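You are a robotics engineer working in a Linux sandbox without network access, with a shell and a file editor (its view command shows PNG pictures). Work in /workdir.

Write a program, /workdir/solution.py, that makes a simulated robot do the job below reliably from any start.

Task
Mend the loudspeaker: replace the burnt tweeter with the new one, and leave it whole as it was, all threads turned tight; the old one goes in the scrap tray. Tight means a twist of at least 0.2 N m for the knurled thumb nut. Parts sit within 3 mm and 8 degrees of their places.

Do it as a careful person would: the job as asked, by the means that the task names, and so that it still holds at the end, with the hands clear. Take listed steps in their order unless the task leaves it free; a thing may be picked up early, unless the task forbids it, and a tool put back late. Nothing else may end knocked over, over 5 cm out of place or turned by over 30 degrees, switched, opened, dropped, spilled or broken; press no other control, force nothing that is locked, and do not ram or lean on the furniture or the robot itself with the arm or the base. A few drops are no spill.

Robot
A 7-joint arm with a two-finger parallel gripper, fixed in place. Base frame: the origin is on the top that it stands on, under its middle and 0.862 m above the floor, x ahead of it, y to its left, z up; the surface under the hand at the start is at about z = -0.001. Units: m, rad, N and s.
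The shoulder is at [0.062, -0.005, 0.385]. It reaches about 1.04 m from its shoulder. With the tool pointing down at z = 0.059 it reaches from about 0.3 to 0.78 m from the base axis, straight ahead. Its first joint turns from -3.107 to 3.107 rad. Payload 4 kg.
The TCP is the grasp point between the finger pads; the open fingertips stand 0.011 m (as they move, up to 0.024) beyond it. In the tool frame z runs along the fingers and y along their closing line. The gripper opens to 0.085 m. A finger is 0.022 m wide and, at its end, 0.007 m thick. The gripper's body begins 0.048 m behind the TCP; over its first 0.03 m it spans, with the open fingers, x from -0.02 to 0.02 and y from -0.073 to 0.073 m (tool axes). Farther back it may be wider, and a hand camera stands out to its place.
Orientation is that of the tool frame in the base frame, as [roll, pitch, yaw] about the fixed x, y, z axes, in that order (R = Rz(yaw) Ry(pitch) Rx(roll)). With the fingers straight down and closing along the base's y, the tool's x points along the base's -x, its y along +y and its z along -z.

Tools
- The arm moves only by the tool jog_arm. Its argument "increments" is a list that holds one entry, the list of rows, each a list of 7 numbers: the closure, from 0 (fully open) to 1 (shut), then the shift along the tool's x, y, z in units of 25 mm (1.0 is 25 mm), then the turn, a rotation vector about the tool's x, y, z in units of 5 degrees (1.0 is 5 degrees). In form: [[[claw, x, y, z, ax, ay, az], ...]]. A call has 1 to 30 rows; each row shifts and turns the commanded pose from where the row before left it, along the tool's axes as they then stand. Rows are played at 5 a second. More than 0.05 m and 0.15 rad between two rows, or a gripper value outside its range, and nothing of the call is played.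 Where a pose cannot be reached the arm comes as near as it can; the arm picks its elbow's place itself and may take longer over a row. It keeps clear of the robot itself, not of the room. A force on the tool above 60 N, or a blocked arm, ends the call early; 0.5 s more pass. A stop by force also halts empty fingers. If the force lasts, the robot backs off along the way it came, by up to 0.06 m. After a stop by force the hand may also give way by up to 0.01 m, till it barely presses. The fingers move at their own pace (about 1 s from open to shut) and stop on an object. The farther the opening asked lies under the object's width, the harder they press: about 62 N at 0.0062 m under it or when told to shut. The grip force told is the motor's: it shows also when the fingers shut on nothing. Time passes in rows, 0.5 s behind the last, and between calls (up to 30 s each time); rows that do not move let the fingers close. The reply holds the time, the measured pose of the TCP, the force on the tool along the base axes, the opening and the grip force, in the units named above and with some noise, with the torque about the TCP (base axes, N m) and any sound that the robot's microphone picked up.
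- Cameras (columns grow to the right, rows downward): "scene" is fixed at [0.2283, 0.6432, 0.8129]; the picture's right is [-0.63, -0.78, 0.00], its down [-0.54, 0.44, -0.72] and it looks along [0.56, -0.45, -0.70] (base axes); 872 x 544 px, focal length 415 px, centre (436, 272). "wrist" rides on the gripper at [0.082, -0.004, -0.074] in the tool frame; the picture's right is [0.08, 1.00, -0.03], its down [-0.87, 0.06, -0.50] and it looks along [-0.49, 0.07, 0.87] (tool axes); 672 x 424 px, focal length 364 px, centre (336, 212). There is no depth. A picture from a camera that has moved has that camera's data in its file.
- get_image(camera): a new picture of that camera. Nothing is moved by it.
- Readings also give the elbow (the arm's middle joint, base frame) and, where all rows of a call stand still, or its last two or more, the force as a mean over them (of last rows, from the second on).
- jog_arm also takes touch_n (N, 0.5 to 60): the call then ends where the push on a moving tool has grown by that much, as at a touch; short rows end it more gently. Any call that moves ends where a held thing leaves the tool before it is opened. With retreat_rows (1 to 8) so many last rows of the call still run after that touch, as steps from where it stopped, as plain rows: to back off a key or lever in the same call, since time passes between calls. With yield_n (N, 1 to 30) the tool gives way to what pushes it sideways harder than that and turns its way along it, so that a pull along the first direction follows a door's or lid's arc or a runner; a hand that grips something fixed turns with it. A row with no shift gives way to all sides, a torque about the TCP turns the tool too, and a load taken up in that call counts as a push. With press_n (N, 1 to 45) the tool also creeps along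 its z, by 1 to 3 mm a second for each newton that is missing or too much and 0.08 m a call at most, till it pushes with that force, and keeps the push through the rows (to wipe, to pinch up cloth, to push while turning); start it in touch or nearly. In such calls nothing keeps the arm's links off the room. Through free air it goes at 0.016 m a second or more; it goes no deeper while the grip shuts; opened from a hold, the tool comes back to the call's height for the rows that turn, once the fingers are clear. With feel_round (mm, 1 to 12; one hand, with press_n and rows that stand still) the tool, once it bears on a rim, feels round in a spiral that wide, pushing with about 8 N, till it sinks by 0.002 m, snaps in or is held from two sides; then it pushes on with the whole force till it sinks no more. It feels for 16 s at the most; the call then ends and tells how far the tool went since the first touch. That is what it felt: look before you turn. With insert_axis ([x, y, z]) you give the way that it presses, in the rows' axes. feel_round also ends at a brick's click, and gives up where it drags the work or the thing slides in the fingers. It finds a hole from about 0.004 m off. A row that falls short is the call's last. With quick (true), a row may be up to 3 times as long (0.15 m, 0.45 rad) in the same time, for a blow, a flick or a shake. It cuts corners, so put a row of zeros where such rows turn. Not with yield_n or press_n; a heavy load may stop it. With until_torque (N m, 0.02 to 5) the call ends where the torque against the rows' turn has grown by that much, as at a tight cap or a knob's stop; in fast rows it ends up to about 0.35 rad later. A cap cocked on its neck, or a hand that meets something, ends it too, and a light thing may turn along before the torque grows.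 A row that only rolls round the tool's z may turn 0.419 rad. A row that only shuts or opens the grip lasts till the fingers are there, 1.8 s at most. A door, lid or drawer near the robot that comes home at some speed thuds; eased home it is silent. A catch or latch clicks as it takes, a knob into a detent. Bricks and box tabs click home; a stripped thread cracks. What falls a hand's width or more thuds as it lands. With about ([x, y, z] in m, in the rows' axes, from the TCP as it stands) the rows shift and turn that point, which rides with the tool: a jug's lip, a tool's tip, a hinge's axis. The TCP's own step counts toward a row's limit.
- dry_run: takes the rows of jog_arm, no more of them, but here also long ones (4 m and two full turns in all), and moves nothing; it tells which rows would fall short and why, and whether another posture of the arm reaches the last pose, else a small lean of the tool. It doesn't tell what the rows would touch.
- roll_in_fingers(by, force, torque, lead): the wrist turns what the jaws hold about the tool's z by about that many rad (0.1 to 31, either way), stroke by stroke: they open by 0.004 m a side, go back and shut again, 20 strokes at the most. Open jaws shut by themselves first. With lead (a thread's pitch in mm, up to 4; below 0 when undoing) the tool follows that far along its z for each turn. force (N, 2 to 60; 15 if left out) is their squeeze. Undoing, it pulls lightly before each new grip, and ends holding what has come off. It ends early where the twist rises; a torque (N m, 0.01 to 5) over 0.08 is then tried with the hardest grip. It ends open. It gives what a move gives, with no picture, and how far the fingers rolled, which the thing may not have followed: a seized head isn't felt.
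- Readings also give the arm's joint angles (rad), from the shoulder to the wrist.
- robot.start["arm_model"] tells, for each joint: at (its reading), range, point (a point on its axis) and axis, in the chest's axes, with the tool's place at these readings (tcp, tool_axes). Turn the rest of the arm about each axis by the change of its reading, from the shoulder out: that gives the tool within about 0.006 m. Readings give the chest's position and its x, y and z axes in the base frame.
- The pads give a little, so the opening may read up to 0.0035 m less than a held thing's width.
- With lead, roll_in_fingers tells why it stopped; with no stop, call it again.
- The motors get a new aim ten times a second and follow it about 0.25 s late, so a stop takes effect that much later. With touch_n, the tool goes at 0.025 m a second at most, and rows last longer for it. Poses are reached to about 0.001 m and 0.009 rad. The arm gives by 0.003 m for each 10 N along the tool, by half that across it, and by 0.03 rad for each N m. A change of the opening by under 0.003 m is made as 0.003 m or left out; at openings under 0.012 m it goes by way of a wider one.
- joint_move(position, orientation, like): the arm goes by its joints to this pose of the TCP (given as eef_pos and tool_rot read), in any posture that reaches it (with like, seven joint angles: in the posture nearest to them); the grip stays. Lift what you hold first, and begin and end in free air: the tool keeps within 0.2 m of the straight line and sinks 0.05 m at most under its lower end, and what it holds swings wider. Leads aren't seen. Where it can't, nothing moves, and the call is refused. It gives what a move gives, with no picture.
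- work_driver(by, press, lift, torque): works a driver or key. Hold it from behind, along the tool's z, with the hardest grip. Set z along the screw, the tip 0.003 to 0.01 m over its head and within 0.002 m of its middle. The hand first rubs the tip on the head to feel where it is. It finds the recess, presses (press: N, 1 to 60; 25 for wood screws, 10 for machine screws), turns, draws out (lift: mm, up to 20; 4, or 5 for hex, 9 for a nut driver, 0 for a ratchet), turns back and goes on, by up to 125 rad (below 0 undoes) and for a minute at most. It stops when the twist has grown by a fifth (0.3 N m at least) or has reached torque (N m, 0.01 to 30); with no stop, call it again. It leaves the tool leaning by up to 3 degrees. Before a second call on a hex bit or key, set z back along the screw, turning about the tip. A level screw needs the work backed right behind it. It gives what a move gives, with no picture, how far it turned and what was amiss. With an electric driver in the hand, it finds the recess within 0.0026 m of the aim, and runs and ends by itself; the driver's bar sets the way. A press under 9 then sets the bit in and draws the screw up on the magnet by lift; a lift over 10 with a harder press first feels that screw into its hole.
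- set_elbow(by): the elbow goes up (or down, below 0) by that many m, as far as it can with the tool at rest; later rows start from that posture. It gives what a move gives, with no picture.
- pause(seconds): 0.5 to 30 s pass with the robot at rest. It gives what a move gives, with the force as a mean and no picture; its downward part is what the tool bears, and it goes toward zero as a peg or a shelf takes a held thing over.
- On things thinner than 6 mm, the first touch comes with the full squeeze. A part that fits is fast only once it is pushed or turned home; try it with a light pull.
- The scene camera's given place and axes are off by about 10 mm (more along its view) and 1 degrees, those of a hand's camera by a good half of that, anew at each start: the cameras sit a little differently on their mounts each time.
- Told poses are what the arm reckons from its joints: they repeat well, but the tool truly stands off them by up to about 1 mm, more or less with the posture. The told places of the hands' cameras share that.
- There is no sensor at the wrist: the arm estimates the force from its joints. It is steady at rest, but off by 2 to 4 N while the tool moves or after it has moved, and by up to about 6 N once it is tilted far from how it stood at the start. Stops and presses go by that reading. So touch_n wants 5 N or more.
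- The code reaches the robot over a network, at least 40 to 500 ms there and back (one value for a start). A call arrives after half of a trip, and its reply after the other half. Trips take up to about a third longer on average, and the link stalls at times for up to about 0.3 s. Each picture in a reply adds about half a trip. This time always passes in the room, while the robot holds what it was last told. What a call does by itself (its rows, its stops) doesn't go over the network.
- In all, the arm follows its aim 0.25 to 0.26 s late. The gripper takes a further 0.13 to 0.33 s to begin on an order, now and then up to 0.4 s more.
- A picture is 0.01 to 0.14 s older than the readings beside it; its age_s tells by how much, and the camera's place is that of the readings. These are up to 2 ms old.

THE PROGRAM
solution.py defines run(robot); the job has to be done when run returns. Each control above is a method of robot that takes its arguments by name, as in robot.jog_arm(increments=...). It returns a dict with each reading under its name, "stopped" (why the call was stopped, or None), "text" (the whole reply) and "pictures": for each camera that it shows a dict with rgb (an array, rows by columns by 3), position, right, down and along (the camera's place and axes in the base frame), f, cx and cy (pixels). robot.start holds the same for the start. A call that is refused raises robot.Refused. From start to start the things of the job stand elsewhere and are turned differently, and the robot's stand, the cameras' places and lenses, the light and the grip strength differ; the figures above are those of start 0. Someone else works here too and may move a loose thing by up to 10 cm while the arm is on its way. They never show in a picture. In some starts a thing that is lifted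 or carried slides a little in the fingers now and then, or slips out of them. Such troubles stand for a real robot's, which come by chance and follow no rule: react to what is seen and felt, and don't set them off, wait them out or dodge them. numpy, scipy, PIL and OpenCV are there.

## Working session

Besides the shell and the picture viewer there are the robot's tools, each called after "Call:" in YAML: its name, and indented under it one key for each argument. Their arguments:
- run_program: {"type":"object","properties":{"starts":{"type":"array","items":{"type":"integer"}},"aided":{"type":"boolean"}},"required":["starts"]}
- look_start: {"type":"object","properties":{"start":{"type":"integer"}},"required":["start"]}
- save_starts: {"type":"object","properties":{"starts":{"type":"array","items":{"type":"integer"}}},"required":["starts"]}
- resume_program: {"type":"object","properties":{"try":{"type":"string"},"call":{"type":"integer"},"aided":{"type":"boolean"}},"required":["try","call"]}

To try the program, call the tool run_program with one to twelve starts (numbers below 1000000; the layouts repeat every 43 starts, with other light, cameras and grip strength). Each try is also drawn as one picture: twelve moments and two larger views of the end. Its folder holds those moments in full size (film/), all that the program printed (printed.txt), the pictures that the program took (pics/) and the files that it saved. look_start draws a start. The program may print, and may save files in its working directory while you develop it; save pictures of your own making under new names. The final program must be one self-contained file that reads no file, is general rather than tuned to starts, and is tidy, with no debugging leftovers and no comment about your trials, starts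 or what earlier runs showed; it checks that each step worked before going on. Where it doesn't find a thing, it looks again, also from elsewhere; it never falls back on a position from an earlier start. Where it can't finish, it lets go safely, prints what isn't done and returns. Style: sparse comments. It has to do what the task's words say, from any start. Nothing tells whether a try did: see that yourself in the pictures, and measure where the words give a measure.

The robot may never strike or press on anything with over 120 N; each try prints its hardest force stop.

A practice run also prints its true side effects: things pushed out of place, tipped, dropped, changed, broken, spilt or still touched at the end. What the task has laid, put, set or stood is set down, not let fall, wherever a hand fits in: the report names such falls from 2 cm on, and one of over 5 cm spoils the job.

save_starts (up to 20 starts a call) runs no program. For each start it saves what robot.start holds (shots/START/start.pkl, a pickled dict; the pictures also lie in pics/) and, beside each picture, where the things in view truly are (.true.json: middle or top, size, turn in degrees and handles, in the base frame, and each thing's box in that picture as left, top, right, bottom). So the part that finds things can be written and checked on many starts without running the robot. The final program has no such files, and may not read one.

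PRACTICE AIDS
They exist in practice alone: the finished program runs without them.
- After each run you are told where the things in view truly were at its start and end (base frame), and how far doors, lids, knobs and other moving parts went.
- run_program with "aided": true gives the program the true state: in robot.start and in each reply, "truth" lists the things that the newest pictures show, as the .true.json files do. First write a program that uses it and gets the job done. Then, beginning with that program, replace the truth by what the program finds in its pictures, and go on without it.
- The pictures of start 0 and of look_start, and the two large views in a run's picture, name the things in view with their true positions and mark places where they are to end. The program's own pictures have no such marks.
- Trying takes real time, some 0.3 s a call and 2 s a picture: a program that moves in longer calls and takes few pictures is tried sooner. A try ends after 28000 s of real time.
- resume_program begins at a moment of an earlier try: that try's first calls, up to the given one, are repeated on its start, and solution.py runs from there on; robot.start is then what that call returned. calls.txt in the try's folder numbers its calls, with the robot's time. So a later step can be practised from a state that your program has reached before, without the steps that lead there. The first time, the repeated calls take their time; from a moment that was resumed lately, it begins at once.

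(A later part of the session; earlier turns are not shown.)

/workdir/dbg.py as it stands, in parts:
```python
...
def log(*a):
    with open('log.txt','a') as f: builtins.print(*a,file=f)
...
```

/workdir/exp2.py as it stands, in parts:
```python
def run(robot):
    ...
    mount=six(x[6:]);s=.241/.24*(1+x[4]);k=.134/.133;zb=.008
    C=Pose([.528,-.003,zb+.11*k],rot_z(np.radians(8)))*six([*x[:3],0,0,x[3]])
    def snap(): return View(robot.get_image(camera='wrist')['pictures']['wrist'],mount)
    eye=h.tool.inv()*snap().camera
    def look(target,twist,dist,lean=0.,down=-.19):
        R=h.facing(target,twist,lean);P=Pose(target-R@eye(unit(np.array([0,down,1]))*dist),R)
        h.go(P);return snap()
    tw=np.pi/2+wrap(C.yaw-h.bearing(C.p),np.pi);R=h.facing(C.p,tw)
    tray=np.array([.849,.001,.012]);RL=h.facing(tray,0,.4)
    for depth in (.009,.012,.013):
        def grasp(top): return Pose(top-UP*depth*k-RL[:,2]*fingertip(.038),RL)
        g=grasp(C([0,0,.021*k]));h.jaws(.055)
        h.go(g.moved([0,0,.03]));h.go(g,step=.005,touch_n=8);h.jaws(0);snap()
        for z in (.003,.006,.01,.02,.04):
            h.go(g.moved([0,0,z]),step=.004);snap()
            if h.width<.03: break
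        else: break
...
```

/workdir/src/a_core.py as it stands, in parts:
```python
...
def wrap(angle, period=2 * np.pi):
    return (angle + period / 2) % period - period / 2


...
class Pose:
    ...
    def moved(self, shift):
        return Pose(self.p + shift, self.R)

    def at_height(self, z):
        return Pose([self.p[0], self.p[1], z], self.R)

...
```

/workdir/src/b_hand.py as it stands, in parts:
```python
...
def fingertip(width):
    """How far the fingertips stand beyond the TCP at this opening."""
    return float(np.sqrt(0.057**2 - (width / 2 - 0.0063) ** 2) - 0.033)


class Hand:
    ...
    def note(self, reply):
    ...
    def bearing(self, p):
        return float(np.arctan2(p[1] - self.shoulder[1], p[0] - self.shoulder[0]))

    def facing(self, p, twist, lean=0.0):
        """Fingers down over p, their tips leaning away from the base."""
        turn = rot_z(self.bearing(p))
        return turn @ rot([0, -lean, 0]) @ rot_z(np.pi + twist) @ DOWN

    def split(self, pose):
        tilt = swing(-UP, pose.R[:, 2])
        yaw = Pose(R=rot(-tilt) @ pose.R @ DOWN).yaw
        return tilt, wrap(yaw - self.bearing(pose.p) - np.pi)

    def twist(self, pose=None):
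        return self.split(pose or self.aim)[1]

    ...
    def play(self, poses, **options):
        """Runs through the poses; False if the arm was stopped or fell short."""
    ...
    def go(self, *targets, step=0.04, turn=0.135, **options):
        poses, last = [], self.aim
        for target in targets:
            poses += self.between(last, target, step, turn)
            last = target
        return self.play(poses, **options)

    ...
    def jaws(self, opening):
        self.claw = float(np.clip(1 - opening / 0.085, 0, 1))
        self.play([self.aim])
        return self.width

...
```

```bash
cd /workdir; cat > lg.py <<'E'
import sys,re,glob
d=sorted(glob.glob('runs/*'))[-1] if sys.argv[1]=='-' else glob.glob(f'runs/{sys.argv[1]}')[0]
a,b=(int(sys.argv[2]),int(sys.argv[3])) if len(sys.argv)>2 else (0,9999)
seen=set();n=0
for l in open(d+'/log.txt'):
    l=l.strip();m=re.match(r'(\d+) ',l)
    if m: n=int(m[1])
    if ' PIC' in l:
        it=l.split('PIC')[1].strip().split(' | ');l=f'{n} PIC '+'|'.join(i for i in it if i not in seen);seen=set(it)
    l=re.sub(r'j3/7 \S+ \S+|jog_ |the force on the tool.*','',l).replace(', ',',').replace('0.','.')
    if a<=n<=b and not re.match('chest|elbow|joint|clock|eef|tool_|ft_|wrist_|gripper|mean',l): print(l[:230])
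E
python3 lg.py -
```

```text
1 PIC books [.595,.007,.075] -172 0|new t [.356,.046,.026] -67 0|tweet [.405,-.056,.012] -172 0|knurl [.571,.061,.126] 130 0|knurl [.587,-.051,.126] 135 0|burnt [.528,-.002,.122] -172 0
2 295.5 1  [.4946,.0008,.1879] F [1.22,-.2,-2.12] Tz -.13 w .0552 .0 
3 296.9 3  [.5199,-.0027,.1828] F [-.8,-3.6,-2.2] Tz -.02 w .0552 .0 
4 298.7 6 touch=8 [.5205,-.0024,.1525] F [.3,.0,-.4] Tz -.27 w .0552 .0 
5 301.5 1  [.5203,-.0021,.1529] F [.61,.04,-.24] Tz -.3 w .0375 58.2 
6 PIC 
7 303.3 1  [.52,-.002,.1559] F [1.4,-.4,-1.3] Tz -.23 w .0375 58.3 
8 PIC burnt [.527,-.002,.125] -172 0
9 304.2 1  [.5199,-.0019,.1586] F [.6,-1.0,-1.4] Tz -.21 w .0375 58.3 
10 PIC burnt [.527,-.002,.128] -172 0
11 306.3 2  [.5207,-.0017,.1663] F [.4,.0,1.6] Tz -.1 w .0 27.9  stopped in row 2: the held thing left the tool; the commanded pose is  {'stopped in row 2': 'the held thing left the tool; the commanded pose is now the measured one
12 PIC burnt [.528,-.003,.122] -168 0
13 308.3 1  [.5205,-.0016,.1657] F [1.68,-1.12,-.17] Tz -.05 w .0555 .1 
14 309.9 1  [.5198,-.0022,.178] F [1.0,-1.6,.1] Tz -.17 w .0555 .1 
15 311.7 6 touch=8 [.5201,-.0022,.1481] F [1.4,-1.4,.3] Tz -.22 w .0555 .1 
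16 313.1 1  [.5199,-.0022,.1481] F [1.9,-1.57,-.15] Tz -.19 w .0375 61.2 
17 PIC burnt [.528,-.002,.122] -170 0
18 314.2 1  [.5197,-.0026,.1505] F [2.3,-.4,-2.7] Tz -.35 w .0375 62.2 
19 PIC burnt [.528,-.003,.124] -170 0
20 315.2 1  [.5197,-.0025,.1542] F [1.5,-.3,-1.9] Tz -.48 w .0375 62.1 
21 PIC burnt [.528,-.003,.128] -170 0
22 316.6 2  [.5203,-.0023,.1577] F [1.5,-2.0,-3.9] Tz -.32 w .0375 61.7 
23 PIC burnt [.528,-.002,.132] -170 0
24 318.0 3  [.5201,-.0024,.1679] F [2.5,-.1,-4.1] Tz -.29 w .0375 61.9 
25 PIC burnt [.528,-.003,.142] -170 0
26 32.0 6  [.5197,-.0021,.1881] F [1.4,.6,-1.4] Tz -.35 w .0375 61.8 
27 PIC burnt [.528,-.002,.162] -170 0
28 323.3 9  [.8399,.0,.1897] F [1.2,-1.3,-2.4] Tz -.19 w .0375 62.0 
29 PIC burnt [.848,.0,.163] -170 0
30 325.0 4  [.8403,.0005,.0669] F [1.9,-1.8,-1.9] Tz -.24 w .0375 61.9 
31 327.7 10 touch=6 [.8417,.0003,.0571] F [1.4,-.7,.7] Tz -.16 w .0375 62.1  stopped in row 10: 
32 329.1 1  [.841,.0005,.0569] F [1.01,-.04,-.38] Tz -.25 w .0555 .0 
33 331.3 4  [.84,.0004,.1894] F [-.2,-2.5,-.4] Tz -.07 w .0555 .0 
34 PIC burnt [.849,.0,.03] -170 0
35 333.9 9  [.4896,.0042,.169] F [3.4,-.5,-.5] Tz -.21 w .0853 .1 
36 PIC 
37 335.9 4  [.4998,.003,.1892] F [1.1,-.2,-.5] Tz -.09 w .0853 .0 
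38 PIC 
39 339.3 13  [.5274,-.032,.1889] F [2.3,-.8,-2.2] Tz -.17 w .0853 .0 
40 PIC 
41 341.1 5  [.3551,.0457,.191] F [1.6,-2.3,-.3] Tz -.09 w .0605 .0 
42 342.3 3  [.3547,.0459,.0827] F [.2,-2.6,-1.6] Tz -.19 w .0605 .1 
43 344.1 6 touch=8 [.3544,.0448,.0531] F [1.2,-1.9,-1.3] Tz -.13 w .0605 .1 
44 346.2 1  [.3549,.0451,.0535] F [2.01,-1.81,-1.93] Tz -.14 w .0375 58.1 
45 348.2 4  [.3555,.045,.2012] F [2.3,-1.6,-4.3] Tz -.24 w .0375 57.7 
46 PIC new t [.355,.046,.174] -67 0
47 35.0 5  [.5284,-.0033,.2002] F [.4,-.2,-2.9] Tz -.09 w .0375 58.1 
48 35.8 1  [.5284,-.0029,.1691] F [.7,-1.3,-1.4] Tz -.09 w .0375 58.2 
49 351.6 1  [.5284,-.003,.1694] F [1.1,-1.5,-1.0] Tz -.11 w .0375 57.8 
50 352.4 1  [.5289,-.0021,.1691] F [1.1,-2.0,-1.5] Tz -.15 w .0375 58.0 
51 PIC new t [.528,-.001,.141] -67 0
52 355.8 12 touch=6 [.5285,-.0025,.1492] F [2.0,-1.1,.1] Tz -.09 w .0375 58.1  stopped in row 12: 
53 PIC new t [.528,-.002,.122] -67 0
54 357.2 1  [.5285,-.0025,.1492] F [2.1,-.75,-.21] Tz -.07 w .0608 .1 
55 359.0 2  [.5283,-.0027,.1889] F [2.8,-.2,-.4] Tz -.18 w .0608 .1 
56 PIC new t [.528,-.002,.122] -68 0
57 361.3 4  [.406,-.0549,.1896] F [.1,-1.2,-1.8] Tz -.23 w .0769 .0 
58 362.9 4  [.4057,-.0556,.0504] F [1.2,-1.6,-.2] Tz -.14 w .0769 .1 
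59 363.7 1  [.4058,-.0556,.0507] F [1.3,-1.7,-.2] Tz -.14 w .0769 .0 
60 364.5 1  [.4049,-.0549,.0508] F [.5,-1.2,-1.0] Tz -.12 w .0769 .0 
61 365.3 1  [.4047,-.0551,.0509] F [-.2,.3,-1.8] Tz -.11 w .0769 .0 
62 366.1 1  [.4062,-.0559,.0511] F [-.7,1.0,-1.8] Tz -.11 w .0769 .0 
63 367.7 5  [.4057,-.056,.0307] F [-.8,-1.3,-.9] Tz -.17 w .0769 .1 
64 37.0 1  [.4055,-.0558,.0311] F [.48,-1.77,-.54] Tz -.16 w .0561 59.7 
65 371.4 4  [.4057,-.056,.1805] F [1.9,-2.7,-2.7] Tz -.15 w .0561 59.6 
66 PIC tweet [.405,-.056,.161] -172 0
67 373.0 4  [.5289,-.0017,.1796] F [1.0,-1.1,-.8] Tz -.05 w .0561 59.2 
68 374.0 1  [.5298,-.0024,.1669] F [2.0,-2.7,-.6] Tz -.02 w .0561 59.7 
69 374.8 1  [.529,-.002,.1669] F [1.3,-2.3,-.2] Tz -.02 w .0561 59.3 
70 PIC tweet [.529,-.002,.148] -172 0
71 378.5 14 touch=6 [.5288,-.0022,.1448] F [1.6,-.7,.1] Tz -.04 w .0561 59.8  stopped in row 14: 
72 PIC tweet [.529,-.003,.126] -172 0
73 379.9 1  [.5289,-.0022,.1447] F [1.64,-.68,-.06] Tz -.05 w .0701 .1 
74 38.9 2  [.5288,-.0014,.1908] F [1.9,.0,-3.1] Tz -.05 w .0701 .0 
75 PIC 
76 384.9 12  [.5727,.0596,.1893] F [.6,-1.5,-1.8] Tz -.22 w .036 .0 
77 385.7 1  [.5725,.06,.1629] F [.6,.5,-1.7] Tz -.05 w .036 .0 
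78 PIC 
79 387.2 4 touch=8 [.5721,.0599,.1478] F [1.7,-1.1,.6] Tz -.14 w .036 .2 
80 389.1 1  [.572,.06,.1478] F [1.69,-1.18,.74] Tz -.14 w .026 62.4 
81 389.9 1  [.5717,.0603,.1798] F [-1.0,-.7,-1.4] Tz -.07 w .026 61.2 
82 PIC knurl [.571,.06,.157] 129 0
83 393.8 15  [.5211,.0458,.1793] F [.8,-.9,-2.0] Tz -.12 w .026 62.1 
84 394.6 1  [.5214,.0461,.1745] F [.6,-1.3,-1.1] Tz -.04 w .026 62.2 
85 395.4 1  [.5214,.0461,.1744] F [.8,-1.2,-1.1] Tz -.04 w .026 61.4 
86 396.2 1  [.5222,.0471,.1743] F [.5,-2.3,-1.4] Tz -.07 w .026 61.7 
87 397.0 1  [.522,.0464,.1747] F [-.1,-2.9,-.7] Tz -.06 w .026 61.6 
88 PIC knurl [.522,.046,.153] -118 1
89 399.1 10 touch=5 [.5219,.0457,.1698] F [1.2,-.5,-.6] Tz -.07 w .026 61.7  stopped in row 6: 
90 PIC knurl [.522,.045,.148] -118 1
91 423.2 roll  by=31 lead=.8 torqu=.35 [.5238,.0463,.1724] F [2.5,-.25,.78] Tz -.18 w .0 49.7  the grip shut on nothing {'fingers rolled': 5.411,'strokes': 2}
92 PIC knurl [.521,.046,.141] -69 0
fingers rolled: 5.411
strokes: 2
stopped: the grip shut on nothing
93 424.2 1  [.5232,.0463,.1907] F [-.1,-1.3,-1.7] Tz -.33 w .0 49.5 
94 PIC 
95 425.5 3  [.5876,-.0516,.1901] F [2.4,-1.7,-1.5] Tz -.1 w .036 .0 
96 426.3 1  [.5877,-.0509,.1629] F [2.3,-1.5,-.5] Tz -.03 w .036 .0 
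97 PIC 
98 427.9 4 touch=8 [.5871,-.0506,.1476] F [1.8,-1.9,.6] Tz -.06 w .036 .1 
99 429.5 1  [.5872,-.0506,.1479] F [1.7,-1.76,.75] Tz -.07 w .026 62.0 
100 43.3 1  [.587,-.0502,.1796] F [1.9,-.4,-.1] Tz -.15 w .026 61.6 
101 PIC knurl [.587,-.05,.158] 136 0
102 434.0 14  [.5351,-.0506,.1794] F [4.3,.1,-2.7] Tz -.25 w .026 61.8 
103 434.8 1  [.5346,-.0503,.1754] F [2.4,-1.4,-2.7] Tz -.21 w .026 61.9 
104 435.6 1  [.5359,-.0517,.175] F [.7,-.4,-2.0] Tz -.23 w .026 61.6 
105 436.4 1  [.5345,-.0505,.1746] F [1.3,-1.1,-1.2] Tz -.2 w .026 61.6 
106 437.3 1  [.5351,-.0514,.1743] F [2.3,-1.2,-2.0] Tz -.27 w .026 61.2 
107 438.1 1  [.535,-.0509,.174] F [2.7,-1.2,-2.0] Tz -.26 w .026 61.9 
108 PIC knurl [.535,-.05,.152] -124 0
109 44.6 10 touch=5 [.5352,-.0512,.1636] F [.4,-.7,-.8] Tz -.17 w .026 62.0  stopped in row 9: 
110 PIC tweet [.529,-.002,.126] -172 0|knurl [.521,.047,.141] -69 0|knurl [.535,-.051,.141] -124 0
111 441.6 1  [.5352,-.0512,.1636] F [-.64,-1.31,-.52] Tz -.15 w .026 61.4 
112 446.5 21 until=.3 [.5356,-.0504,.1629] F [2.2,-1.8,-1.8] Tz -.09 w .026 62.1 
113 447.5 2  [.5356,-.0504,.1629] F [2.12,-1.96,-1.93] Tz -.09 w .026 61.5 
114 PIC knurl [.535,-.051,.141] 8 0
115 448.9 1  [.5357,-.0503,.1641] F [1.05,-1.91,-1.59] Tz -.04 w .0329 .2 
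116 449.9 2  [.5356,-.0504,.1639] F [.44,-1.72,-1.69] Tz -.04 w .0329 .0 
117 453.6 10  [.5359,-.0507,.1636] F [2.9,.0,-.5] Tz -.21 w .0329 .0 
118 455.0 1  [.5351,-.0509,.1634] F [2.39,-.07,-.22] Tz -.18 w .026 61.7 
119 462.4 20 until=.3 [.5353,-.0509,.163] F [1.1,-3.2,-2.4] Tz -.17 w .026 61.8 
120 463.4 2  [.5353,-.0509,.163] F [.42,-3.66,-2.82] Tz -.18 w .026 61.9 
121 PIC knurl [.535,-.051,.14] 138 0
122 465.5 1  [.5357,-.0504,.1634] F [1.47,-.71,-1.5] Tz -.05 w .0335 .0 
123 466.6 2  [.5357,-.0504,.1636] F [1.12,.36,1.02] Tz -.06 w .0335 .1 
124 47.5 10  [.5361,-.0509,.1634] F [1.1,-1.6,-.9] Tz .0 w .0335 .0 
125 472.1 1  [.5351,-.0513,.1637] F [-.66,-2.31,-.24] Tz -.05 w .026 62.0 
126 477.1 20 until=.3 [.5355,-.0504,.1631] F [.2,-1.1,-2.2] Tz -.12 w .026 61.7 
127 478.1 2  [.5356,-.0503,.1631] F [-.16,-.69,-1.9] Tz -.09 w .026 62.0 
128 PIC books [.596,.008,.075] -172 0|knurl [.535,-.051,.14] -91 0
129 479.8 1  [.5364,-.0503,.1636] F [1.15,-.3,-1.91] Tz -.09 w .0335 .0 
130 48.8 2  [.5364,-.0503,.1637] F [1.52,.01,-2.06] Tz -.08 w .0335 .0 
131 485.0 10  [.536,-.0505,.1641] F [2.0,-2.0,-1.9] Tz -.03 w .0335 .0 
132 486.6 1  [.5353,-.051,.1641] F [.76,-2.59,-1.51] Tz -.01 w .026 61.6 
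133 491.2 20 until=.3 [.5355,-.0508,.1637] F [2.1,-1.1,-.3] Tz -.1 w .026 61.5 
134 492.2 2  [.5355,-.0508,.1637] F [2.09,-1.0,-.13] Tz -.1 w .026 62.0 
135 PIC knurl [.535,-.051,.139] 40 0
136 493.6 1  [.5355,-.0508,.1637] F [2.22,-1.03,-.12] Tz -.09 w .0325 .0 
137 494.6 2  [.5355,-.0508,.1637] F [2.26,-1.06,-.14] Tz -.08 w .0325 .0 
138 498.9 10  [.5359,-.0502,.1631] F [1.8,.2,-.5] Tz -.19 w .0325 .1 
139 50.3 1  [.5349,-.0502,.164] F [.95,-.93,-.63] Tz -.23 w .026 61.9 
140 508.1 20 until=.3 [.5352,-.0513,.1638] F [-2.1,-1.6,-1.9] Tz -.01 w .026 62.1 
141 509.1 2  [.5352,-.0512,.1638] F [-2.02,-1.39,-2.06] Tz -.01 w .026 61.5 
142 PIC knurl [.535,-.051,.139] 170 0
143 511.0 1  [.536,-.0504,.1637] F [-.5,-2.03,-1.92] Tz -.06 w .0332 .0 
144 512.0 2  [.536,-.0504,.1638] F [-.02,-2.5,-1.93] Tz -.06 w .0332 .0 
145 516.4 10  [.536,-.0504,.1641] F [.8,-2.0,-2.4] Tz -.1 w .0332 .1 
146 518.3 1  [.5355,-.0508,.1638] F [.47,-2.15,-1.84] Tz -.05 w .0257 61.7 
147 522.9 20 until=.3 [.5357,-.0507,.1634] F [2.1,-2.3,-.5] Tz -.05 w .0257 61.2 
148 523.9 2  [.5357,-.0507,.1634] F [1.93,-2.26,-.37] Tz -.05 w .0257 61.8 
149 PIC knurl [.535,-.051,.138] -59 0
150 525.3 1  [.5357,-.0507,.1634] F [1.81,-2.1,-.4] Tz -.03 w .0335 .1 
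151 526.3 2  [.5357,-.0507,.1634] F [1.8,-2.06,-.44] Tz -.03 w .0335 .1 
152 53.6 10  [.5355,-.0504,.1637] F [2.0,-1.5,-2.3] Tz -.03 w .0335 .1 
153 532.0 1  [.5353,-.0504,.1637] F [1.21,-2.04,-2.27] Tz -.01 w .026 61.7 
154 536.7 20 until=.3 [.5354,-.0511,.1634] F [-2.0,-1.8,-1.6] Tz -.09 w .026 61.6 
155 537.7 2  [.5355,-.051,.1634] F [-1.88,-1.78,-1.84] Tz -.12 w .026 61.9 
156 PIC knurl [.535,-.051,.138] 72 0
157 539.1 1  [.5362,-.0505,.164] F [-.38,-.94,-2.03] Tz -.12 w .0325 .0 
158 54.1 2  [.536,-.0506,.1639] F [.52,.28,-2.56] Tz -.12 w .0325 .2 
159 544.4 10  [.5359,-.0503,.1636] F [.0,-2.2,-.3] Tz -.12 w .0325 .1 
160 545.8 1  [.5355,-.0508,.1639] F [-.72,-2.27,-.42] Tz -.11 w .026 61.5 
161 55.4 20 until=.3 [.5355,-.0509,.1635] F [.7,-.2,-1.4] Tz -.05 w .026 61.4 
162 551.5 2  [.5356,-.0509,.1635] F [.41,-.42,-1.32] Tz -.04 w .026 61.7 
163 PIC new t [.529,-.002,.122] -68 0|knurl [.535,-.051,.137] -158 0
164 552.8 1  [.5356,-.0509,.1635] F [.9,-.65,-1.39] Tz -.03 w .0332 .1 
165 553.9 2  [.5356,-.0509,.1635] F [1.06,-.65,-1.4] Tz -.03 w .0332 .1 
166 558.2 10  [.5358,-.0505,.1639] F [2.6,-1.3,-.2] Tz -.21 w .0332 .0 
167 559.6 1  [.5354,-.0507,.1638] F [1.55,-1.47,-.05] Tz -.19 w .026 61.9 
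168 567.1 20 until=.3 [.5355,-.051,.1634] F [2.4,-2.1,-1.3] Tz -.17 w .026 61.6 
169 568.1 2  [.5355,-.051,.1634] F [2.32,-1.98,-1.44] Tz -.2 w .026 61.5 
170 PIC knurl [.535,-.051,.137] -27 0
171 569.5 1  [.5354,-.051,.1634] F [2.44,-1.84,-1.45] Tz -.19 w .0335 .1 
172 57.5 2  [.5354,-.051,.1634] F [2.5,-1.81,-1.44] Tz -.19 w .0335 .1 
173 574.9 10  [.5358,-.051,.164] F [-.2,-.9,-1.6] Tz -.19 w .0335 .0 
174 576.3 1  [.5355,-.051,.164] F [-.46,-1.1,-1.59] Tz -.17 w .0257 62.2 
175 582.7 20 until=.3 [.5357,-.0505,.1636] F [-.8,-3.0,-1.0] Tz -.22 w .0257 61.5 
176 583.7 2  [.5357,-.0505,.1636] F [-.39,-3.02,-1.51] Tz -.24 w .0257 61.7 
177 PIC tweet [.529,-.002,.127] -172 2|knurl [.535,-.051,.136] 104 0
178 584.9 1  [.5357,-.0506,.1636] F [.28,-2.4,-1.09] Tz -.26 w .0335 .1 
179 585.9 2  [.5357,-.0505,.1635] F [.68,-2.18,-.71] Tz -.25 w .0335 .1 
180 59.3 10  [.5353,-.051,.1636] F [1.6,-3.0,-2.5] Tz .02 w .0335 .1 
181 591.7 1  [.5355,-.0507,.1635] F [.74,-3.6,-2.88] Tz .01 w .026 61.3 
182 597.1 20 until=.3 [.5355,-.051,.1631] F [1.1,-1.7,-1.7] Tz -.07 w .026 61.8 
183 598.9 2  [.5355,-.051,.1632] F [.56,-1.85,-2.25] Tz -.03 w .026 62.0 
184 PIC tweet [.529,-.002,.127] -172 4|knurl [.522,.046,.142] -69 4|knurl [.535,-.051,.136] -125 0
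185 601.0 1  [.5363,-.0501,.1634] F [.62,-1.77,-3.39] Tz .0 w .0335 .1 
186 602.0 2  [.5364,-.0503,.1637] F [1.39,-.45,-.67] Tz .0 w .0335 .0 
187 606.4 10  [.5359,-.0506,.1634] F [1.0,-1.3,-1.0] Tz -.18 w .0335 .0 
188 607.9 1  [.5358,-.0507,.1636] F [.42,-1.29,-.62] Tz -.16 w .026 61.4 
189 611.0 20 until=.3 [.5359,-.0506,.1634] F [.4,-2.5,-1.0] Tz -.05 w .026 62.0  stopped in row 11: the torque grew by the amount asked; the commanded  {'stopped in row 11': 'the torque grew by the amount asked; the commanded pose
190 612.0 2  [.5359,-.0506,.1634] F [.41,-2.38,-1.09] Tz -.01 w .026 61.6 
191 PIC new t [.529,-.002,.122] -68 1|knurl [.535,-.051,.135] 129 0
192 613.4 1  [.5359,-.0507,.1634] F [-.04,-2.61,-1.17] Tz .03 w .0335 .0 
193 614.4 2  [.5359,-.0507,.1634] F [-.19,-2.72,-1.09] Tz .03 w .0335 .1 
194 615.3 1  [.5352,-.0512,.1903] F [2.0,-.2,-1.8] Tz -.11 w .0335 .1 
195 PIC 
```

```bash
cd /workdir; sed -n '1,2p;89,91p' runs/009_start0/calls.txt; grep -n roll runs/009_start0/calls.txt; python3 - <<'E'
s=open('exp2.py').read()
i=s.index("    tray=np.array")
s=s[:i]+'''    zn=.0165*k+fingertip(.026);h.claw=1
    def at(side):
        p=C([0,side*.049*s,zn]); return p,lambda t,dz=0:Pose(p+[0,0,dz],h.facing(p,t))
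    def feel():
        h.play([h.aim]*3,press_n=8,feel_round=3);log(h.reply['text']);h.aim=h.tool;snap()
    p,T=at(1);feel()
    z=h.tool.p[2]-p[2];t0=2
    for i in range(7):
        z=max(z-.0006,0);h.jaws(0);h.go(T(-2.55,z),turn=.41,until_torque=.5);snap();h.jaws(.033)
        if i<6: h.go(T(2.55,z),turn=.41)
    h.go(h.aim.at_height(.18))
    p,T=at(-1);side=-1
    P=Pose(C([.052*s,side*.056*s,zn-.0115*k]),h.facing(C.p,wrap(C.yaw-h.bearing(C.p),np.pi)))
    h.claw=1-.036/.085;h.go(P.at_height(.18));h.go(P,step=.004,touch_n=8);h.jaws(0);h.go(P.at_height(.18))
    h.go(T(2.55,.02).moved([.001,.001,0]));h.go(T(2.55,0).moved([.001,.001,0]),step=.0015,touch_n=5);snap();feel()
    z=h.tool.p[2]-p[2]
    for i in range(9):
        z=max(z-.0006,0);h.jaws(0);ok=h.go(T(-2.55,z),turn=.41 if i<6 else .08,until_torque=.5 if i<6 else .35);snap();h.jaws(.033)
        if not ok: break
        h.go(T(2.55,z),turn=.41)
    for side in (-1,1):
        p,T=at(side)
        h.go(h.aim.at_height(.18));h.go(T(1,.02));h.go(T(1),step=.004)
        if side==-1:
            h.jaws(0)
            for i in range(10):
                h.go(T(1-.02*(i+1)));log('tw',h.twist(h.tool),h.torque)
            snap();h.jaws(.033)
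        else:
            for tq in (.3,.5,.8):
                h.note(robot.roll_in_fingers(by=3,lead=.8,torque=tq));h.aim=h.tool;h.claw=1-h.width/.085;log(h.reply['text']);snap()
    h.go(h.aim.at_height(.19));h.claw=0;look(C.p,0,.17)
'''
open('exp3.py','w').write(s)
E
cat src/a_core.py src/b_hand.py src/c_fit.py dbg.py exp3.py > solution.py
```

```text
1 0.8 s jog_arm
2 3.9 s jog_arm
89 151.4 s jog_arm
90 152.2 s jog_arm
91 153.1 s jog_arm
273:273 423.2 s roll_in_fingers
```

```bash
cd /workdir && ls && cat src/a_core.py src/b_hand.py src/c_fit.py dbg.py
```

```text
base.py
dbg.py
exp1.py
exp2.py
exp3.py
kin.py
last.py
lg.py
meas.py
mont.py
pics
runs
shots
solution.py
src
start0
summ.py
view
import cv2
import numpy as np
from scipy import ndimage
from scipy.optimize import least_squares
from scipy.spatial.transform import Rotation

UP = np.array([0.0, 0.0, 1.0])
DOWN = np.diag([-1.0, 1.0, -1.0])


def rot(vector):
    return cv2.Rodrigues(np.asarray(vector, float))[0]


def rotvec(matrix):
    return Rotation.from_matrix(matrix).as_rotvec()


def rot_z(angle):
    return rot([0.0, 0.0, angle])


def wrap(angle, period=2 * np.pi):
    return (angle + period / 2) % period - period / 2


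def norm(vector):
    return float(np.linalg.norm(vector))


def unit(vectors):
    return vectors / np.maximum(np.linalg.norm(vectors, axis=-1, keepdims=True), 1e-12)


def swing(a, b):
    """The shortest rotation vector that takes direction a to direction b."""
    axis = np.cross(a, b)
    return unit(axis) * np.arctan2(norm(axis), np.dot(a, b))


class Pose:
    def __init__(self, p=(0, 0, 0), R=None):
        self.p = np.array(p, float)
        self.R = np.eye(3) if R is None else np.array(R, float)

    def __call__(self, points):
        return np.asarray(points, float) @ self.R.T + self.p

    def __mul__(self, other):
        return Pose(self(other.p), self.R @ other.R)

    def inv(self):
        return Pose(-self.R.T @ self.p, self.R.T)

    def moved(self, shift):
        return Pose(self.p + shift, self.R)

    def at_height(self, z):
        return Pose([self.p[0], self.p[1], z], self.R)

    @property
    def yaw(self):
        return float(np.arctan2(self.R[1, 0] - self.R[0, 1], self.R[0, 0] + self.R[1, 1]))

    @property
    def tilt(self):
        return float(np.arccos(np.clip(self.R[2, 2], -1, 1)))


def six(values):
    return Pose(values[:3], rot(values[3:6]))


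class View:
    """A picture with its camera; mount corrects the told camera pose."""

    def __init__(self, picture, mount=None):
        self.rgb = np.asarray(picture["rgb"], np.float32)
        self.f = picture["f"]
        self.centre = np.array([picture["cx"], picture["cy"]]) - 0.5
        axes = np.array([picture["right"], picture["down"], picture["along"]]).T
        self.told = Pose(picture["position"], Rotation.from_matrix(axes).as_matrix())
        self.camera = self.told * (mount or Pose())
        self.smooth = cv2.GaussianBlur(self.rgb, (0, 0), 0.8)
        self.free = np.ones(self.rgb.shape[:2], np.uint8)

    def project(self, points, camera=None):
        local = (camera or self.camera).inv()(points)
        return self.centre + self.f * local[..., :2] / np.maximum(local[..., 2:], 1e-3)

    def on_plane(self, pixels, z):
        flat = (np.asarray(pixels, float) - self.centre) / self.f
        rays = np.concatenate([flat, np.ones_like(flat[..., :1])], -1) @ self.camera.R.T
        return self.camera.p + rays * (z - self.camera.p[2]) / rays[..., 2:]

    def sample(self, image, pixels):
        grid = np.clip(pixels, -1e4, 1e4).astype(np.float32)
        return cv2.remap(image, grid, None, cv2.INTER_LINEAR, borderMode=cv2.BORDER_REPLICATE)

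    def sees(self, pixels):
        grid = np.clip(pixels, -1e4, 1e4).astype(np.float32)
        return cv2.remap(self.free, grid, None, cv2.INTER_NEAREST) > 0

    def hide(self, points, mask=None):
        hull = cv2.convexHull(np.clip(self.project(points), -5e3, 5e3).astype(np.int32))
        cv2.fillConvexPoly(self.free if mask is None else mask, hull, 0)


class Trouble(Exception):
    """A step did not work as planned."""


def fingertip(width):
    """How far the fingertips stand beyond the TCP at this opening."""
    return float(np.sqrt(0.057**2 - (width / 2 - 0.0063) ** 2) - 0.033)


class Hand:
    """Moves the arm. A twist of 0 puts the wrist mid-range, its camera facing the base."""

    def __init__(self, robot):
        self.robot = robot
        start = robot.start
        joints = np.array(start["arm_model"]["point"]) + start["chest position"]
        self.shoulder = np.array([joints[0, 0], joints[0, 1], joints[1, 2]])
        self.length = norm(joints[5] - start["chest position"] - start["arm_model"]["tcp"])
        self.span = (0.26, norm(joints[3] - joints[1]) + norm(joints[5] - joints[3]) - 0.013)
        self.claw = 0.0
        self.note(start)
        self.aim = self.tool

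    def note(self, reply):
        self.tool = Pose(reply["eef_pos"], Rotation.from_euler("xyz", reply["tool_rot"]).as_matrix())
        self.width = reply["gripper_width"]
        self.force = np.array(reply.get("mean force", reply["ft_force"]))
        self.torque = np.array(reply["wrist_torque"])
        self.joints = reply["joint angles"]
        self.stopped = reply["stopped"]
        self.short = any(key.startswith("out of reach") for key in reply)
        self.reply = reply
        return reply

    def bearing(self, p):
        return float(np.arctan2(p[1] - self.shoulder[1], p[0] - self.shoulder[0]))

    def facing(self, p, twist, lean=0.0):
        """Fingers down over p, their tips leaning away from the base."""
        turn = rot_z(self.bearing(p))
        return turn @ rot([0, -lean, 0]) @ rot_z(np.pi + twist) @ DOWN

    def split(self, pose):
        tilt = swing(-UP, pose.R[:, 2])
        yaw = Pose(R=rot(-tilt) @ pose.R @ DOWN).yaw
        return tilt, wrap(yaw - self.bearing(pose.p) - np.pi)

    def twist(self, pose=None):
        return self.split(pose or self.aim)[1]

    def slack(self, pose):
        """How far the wrist is inside the arm's reach."""
        distance = norm(pose([0, 0, -self.length]) - self.shoulder)
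        return min(distance - self.span[0], self.span[1] - distance)

    def between(self, a, b, step, turn):
        (tilt_a, twist_a), (tilt_b, twist_b) = self.split(a), self.split(b)
        if a is self.aim:
            twist_a = self.joints[6] + wrap(twist_a - self.joints[6])
        yaw = self.bearing(a.p) + np.pi + twist_a
        spin = wrap(self.bearing(b.p) - self.bearing(a.p)) + twist_b - twist_a
        count = int(np.ceil(max(norm(b.p - a.p) / step, np.hypot(spin, norm(tilt_b - tilt_a)) / turn, 1)))
        return [
            Pose(a.p + (b.p - a.p) * t, rot(tilt_a + (tilt_b - tilt_a) * t) @ rot_z(yaw + spin * t) @ DOWN)
            for t in np.arange(1, count + 1) / count
        ]

    def play(self, poses, **options):
        """Runs through the poses; False if the arm was stopped or fell short."""
        for first in range(0, len(poses), 30):
            chain = [self.aim] + poses[first : first + 30]
            steps = [a.inv() * b for a, b in zip(chain, chain[1:])]
            rows = [np.r_[self.claw, s.p / 0.025, np.degrees(rotvec(s.R)) / 5].round(6).tolist() for s in steps]
            self.note(self.robot.jog_arm(increments=[rows], **options))
            if self.stopped or self.short:
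                self.aim = self.tool
                return False
            self.aim = chain[-1]
        return True

    def go(self, *targets, step=0.04, turn=0.135, **options):
        poses, last = [], self.aim
        for target in targets:
            poses += self.between(last, target, step, turn)
            last = target
        return self.play(poses, **options)

    def settle(self, target, within=0.0004, tries=4):
        """Works off what the joints' friction left over, in free air."""
        for _ in range(tries):
            miss = self.aim.inv() * self.tool
            if norm((self.tool.p - target.p)[:2]) < within and norm(rotvec(target.R.T @ self.tool.R)) < 0.008:
                break
            self.aim = self.aim * Pose(0.6 * miss.p, rot(0.6 * rotvec(miss.R)))
            self.go(target)

    def jaws(self, opening):
        self.claw = float(np.clip(1 - opening / 0.085, 0, 1))
        self.play([self.aim])
        return self.width

    def rest(self, rows=2):
        self.play([self.aim] * rows)
        return self.force


ANY, DARK, WARM = range(3)


def circle(centre, radius, kind=DARK, side=0, count=48):
    """Edge points as rows of place, outward normal, kind of edge, and the side (1 near, -1 far) it shows on."""
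    angle = np.arange(count) * 2 * np.pi / count
    out = np.c_[np.cos(angle), np.sin(angle), np.zeros(count)]
    return np.c_[centre + radius * out, out, np.full(count, kind), np.full(count, side)]


def drum(x, y, radius, low, high, kind=DARK, count=48):
    return np.r_[circle([x, y, low], radius, kind, 1, count), circle([x, y, high], radius, kind, -1, count)]


def rectangle(x0, x1, y0, y1, z, kind=ANY, side=0, pitch=0.005):
    corners = np.array([[x0, y0, z], [x1, y0, z], [x1, y1, z], [x0, y1, z]])
    rows = []
    for a, b, count in zip(corners, np.roll(corners, -1, 0), (20, 20, 20, 20)):
        places = a + (b - a) * np.linspace(0.05, 0.95, count)[:, None]
        rows.append(np.c_[places, np.tile([*np.cross(unit(b - a), UP), kind, side], (count, 1))])
    return np.concatenate(rows)


def placed(pose, edges):
    """Edge rows in the base frame, with their tangents appended."""
    out = edges[:, 3:6]
    return np.c_[pose(edges[:, :3]), out @ pose.R.T, edges[:, 6:8], np.cross(out, UP) @ pose.R.T]


def find_edges(view, camera, edges, reach):
    """For each model edge in sight, the picture's edge across it: indices, pixels, normals, and how many were sought."""
    points, out, kind, side, tangent = edges[:, :3], edges[:, 3:6], edges[:, 6:7], edges[:, 7], edges[:, 8:]
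    pixels = view.project(points, camera)
    normal = unit(view.project(points + 1e-4 * tangent, camera) - pixels) @ [[0, -1], [1, 0]]
    normal *= np.sign(np.sum(normal * (view.project(points + 1e-4 * out, camera) - pixels), 1))[:, None]
    along = np.arange(-reach - 1, reach + 1.01, 0.5)
    grid = pixels[:, None] + along[None, :, None] * normal[:, None]
    profile = 22 * np.sqrt(view.sample(view.smooth, grid) + 4)
    change, along = profile[:, 2:] - profile[:, :-2], along[1:-1]
    strength = np.select(
        [kind == DARK, kind == WARM],
        [change.mean(2), change[..., 2] - change[..., 0]],
        np.linalg.norm(change, axis=2) / np.sqrt(3),
    )
    best = 1 + np.argmax((strength * np.exp(-0.5 * (along / reach) ** 2))[:, 1:-1], 1)
    before, peak, after = (strength[np.arange(len(best)), best + shift] for shift in (-1, 0, 1))
    offset = along[best] + 0.5 * np.clip(0.5 * (before - after) / np.minimum(before - 2 * peak + after, -1e-6), -1, 1)
    sought = (side * np.sum((camera.p - points) * out, 1) >= 0) & view.sees(grid).all(1)
    found = sought & (peak > 2.5)
    return np.flatnonzero(found), (pixels + offset[:, None] * normal)[found], normal[found], int(sought.sum())


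def fit(views, model, spread, reaches, mount=None):
    """Fits model(x) to the pictures' edges from x = 0; gives x and the share of the edges that agree."""
    spread = np.array(spread, float)
    x = np.zeros(len(spread))

    def camera(view, x):
        return view.told * mount(x) if mount else view.camera

    def misses(x, found):
        points = model(x)[:, :3]
        parts = [
            np.sum((view.project(points[index], camera(view, x)) - pixels) * normal, 1)
            for view, (index, pixels, normal, _) in zip(views, found)
        ]
        return np.concatenate(parts + [x / spread])

    for reach in reaches:
        edges = model(x)
        found = [find_edges(view, camera(view, x), edges, reach) for view in views]
        x = least_squares(
            misses, x, args=(found,), loss="cauchy", f_scale=max(0.5, reach / 6), x_scale=spread, max_nfev=8
        ).x
    found = [find_edges(view, camera(view, x), model(x), 4) for view in views]
    agree = np.sum(np.abs(misses(x, found)[: -len(x)]) < 1.2)
    return x, agree / max(sum(entry[3] for entry in found), 20)

import builtins, pickle
np.set_printoptions(precision=4,suppress=True,linewidth=200)
def log(*a):
    with open('log.txt','a') as f: builtins.print(*a,file=f)
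def thing(d,k): return [t for t in d.get('truth',[]) if k in t['name']]
class Spy:
    def __init__(s,r):
        s.r=r; s.start=r.start; s.Refused=r.Refused; s.n=0; s.last=r.start; pickle.dump(r.start,open('start.pkl','wb'))
    def __getattr__(s,name):
        def call(**k):
            d=getattr(s.r,name)(**k); s.n+=1
            if name=='get_image':
                s.img=d
                pickle.dump({**d,'state':{k:v for k,v in s.last.items() if k not in('pictures','truth')}},open('p%03d.pkl'%s.n,'wb'))
                log(s.n,'PIC',' | '.join(f"{t['name'][:5]} {t['centre']} {t['yaw']:.0f} {t['tilt']}" for t in d.get('truth',[]) if any(k in t['name'] for k in ('nut','tweeter','cabinet'))))
            elif 'eef_pos' in d:
                s.last=d
                ex={a:b for a,b in d.items() if a not in('text','truth','pictures','chest axes','chest position','elbow','clock','eef_pos','tool_rot','ft_force','wrist_torque','gripper_width','gripper_force','joint angles','stopped','mean force',"joints allow a turn about the tool's z of")}
                log(s.n,d['clock'],name[:4],len(k['increments'][0]) if 'increments' in k else '',' '.join(f'{a[:5]}={b}' for a,b in k.items() if a!='increments'),d['eef_pos'],'F',d.get('mean force',d['ft_force']),'Tz',d['wrist_torque'][2],'w',d['gripper_width'],d['gripper_force'],'j3/7',d['joint angles'][2],d['joint angles'][6],(d['stopped'] or '')[:70],ex or '')
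            return d
        return call
```

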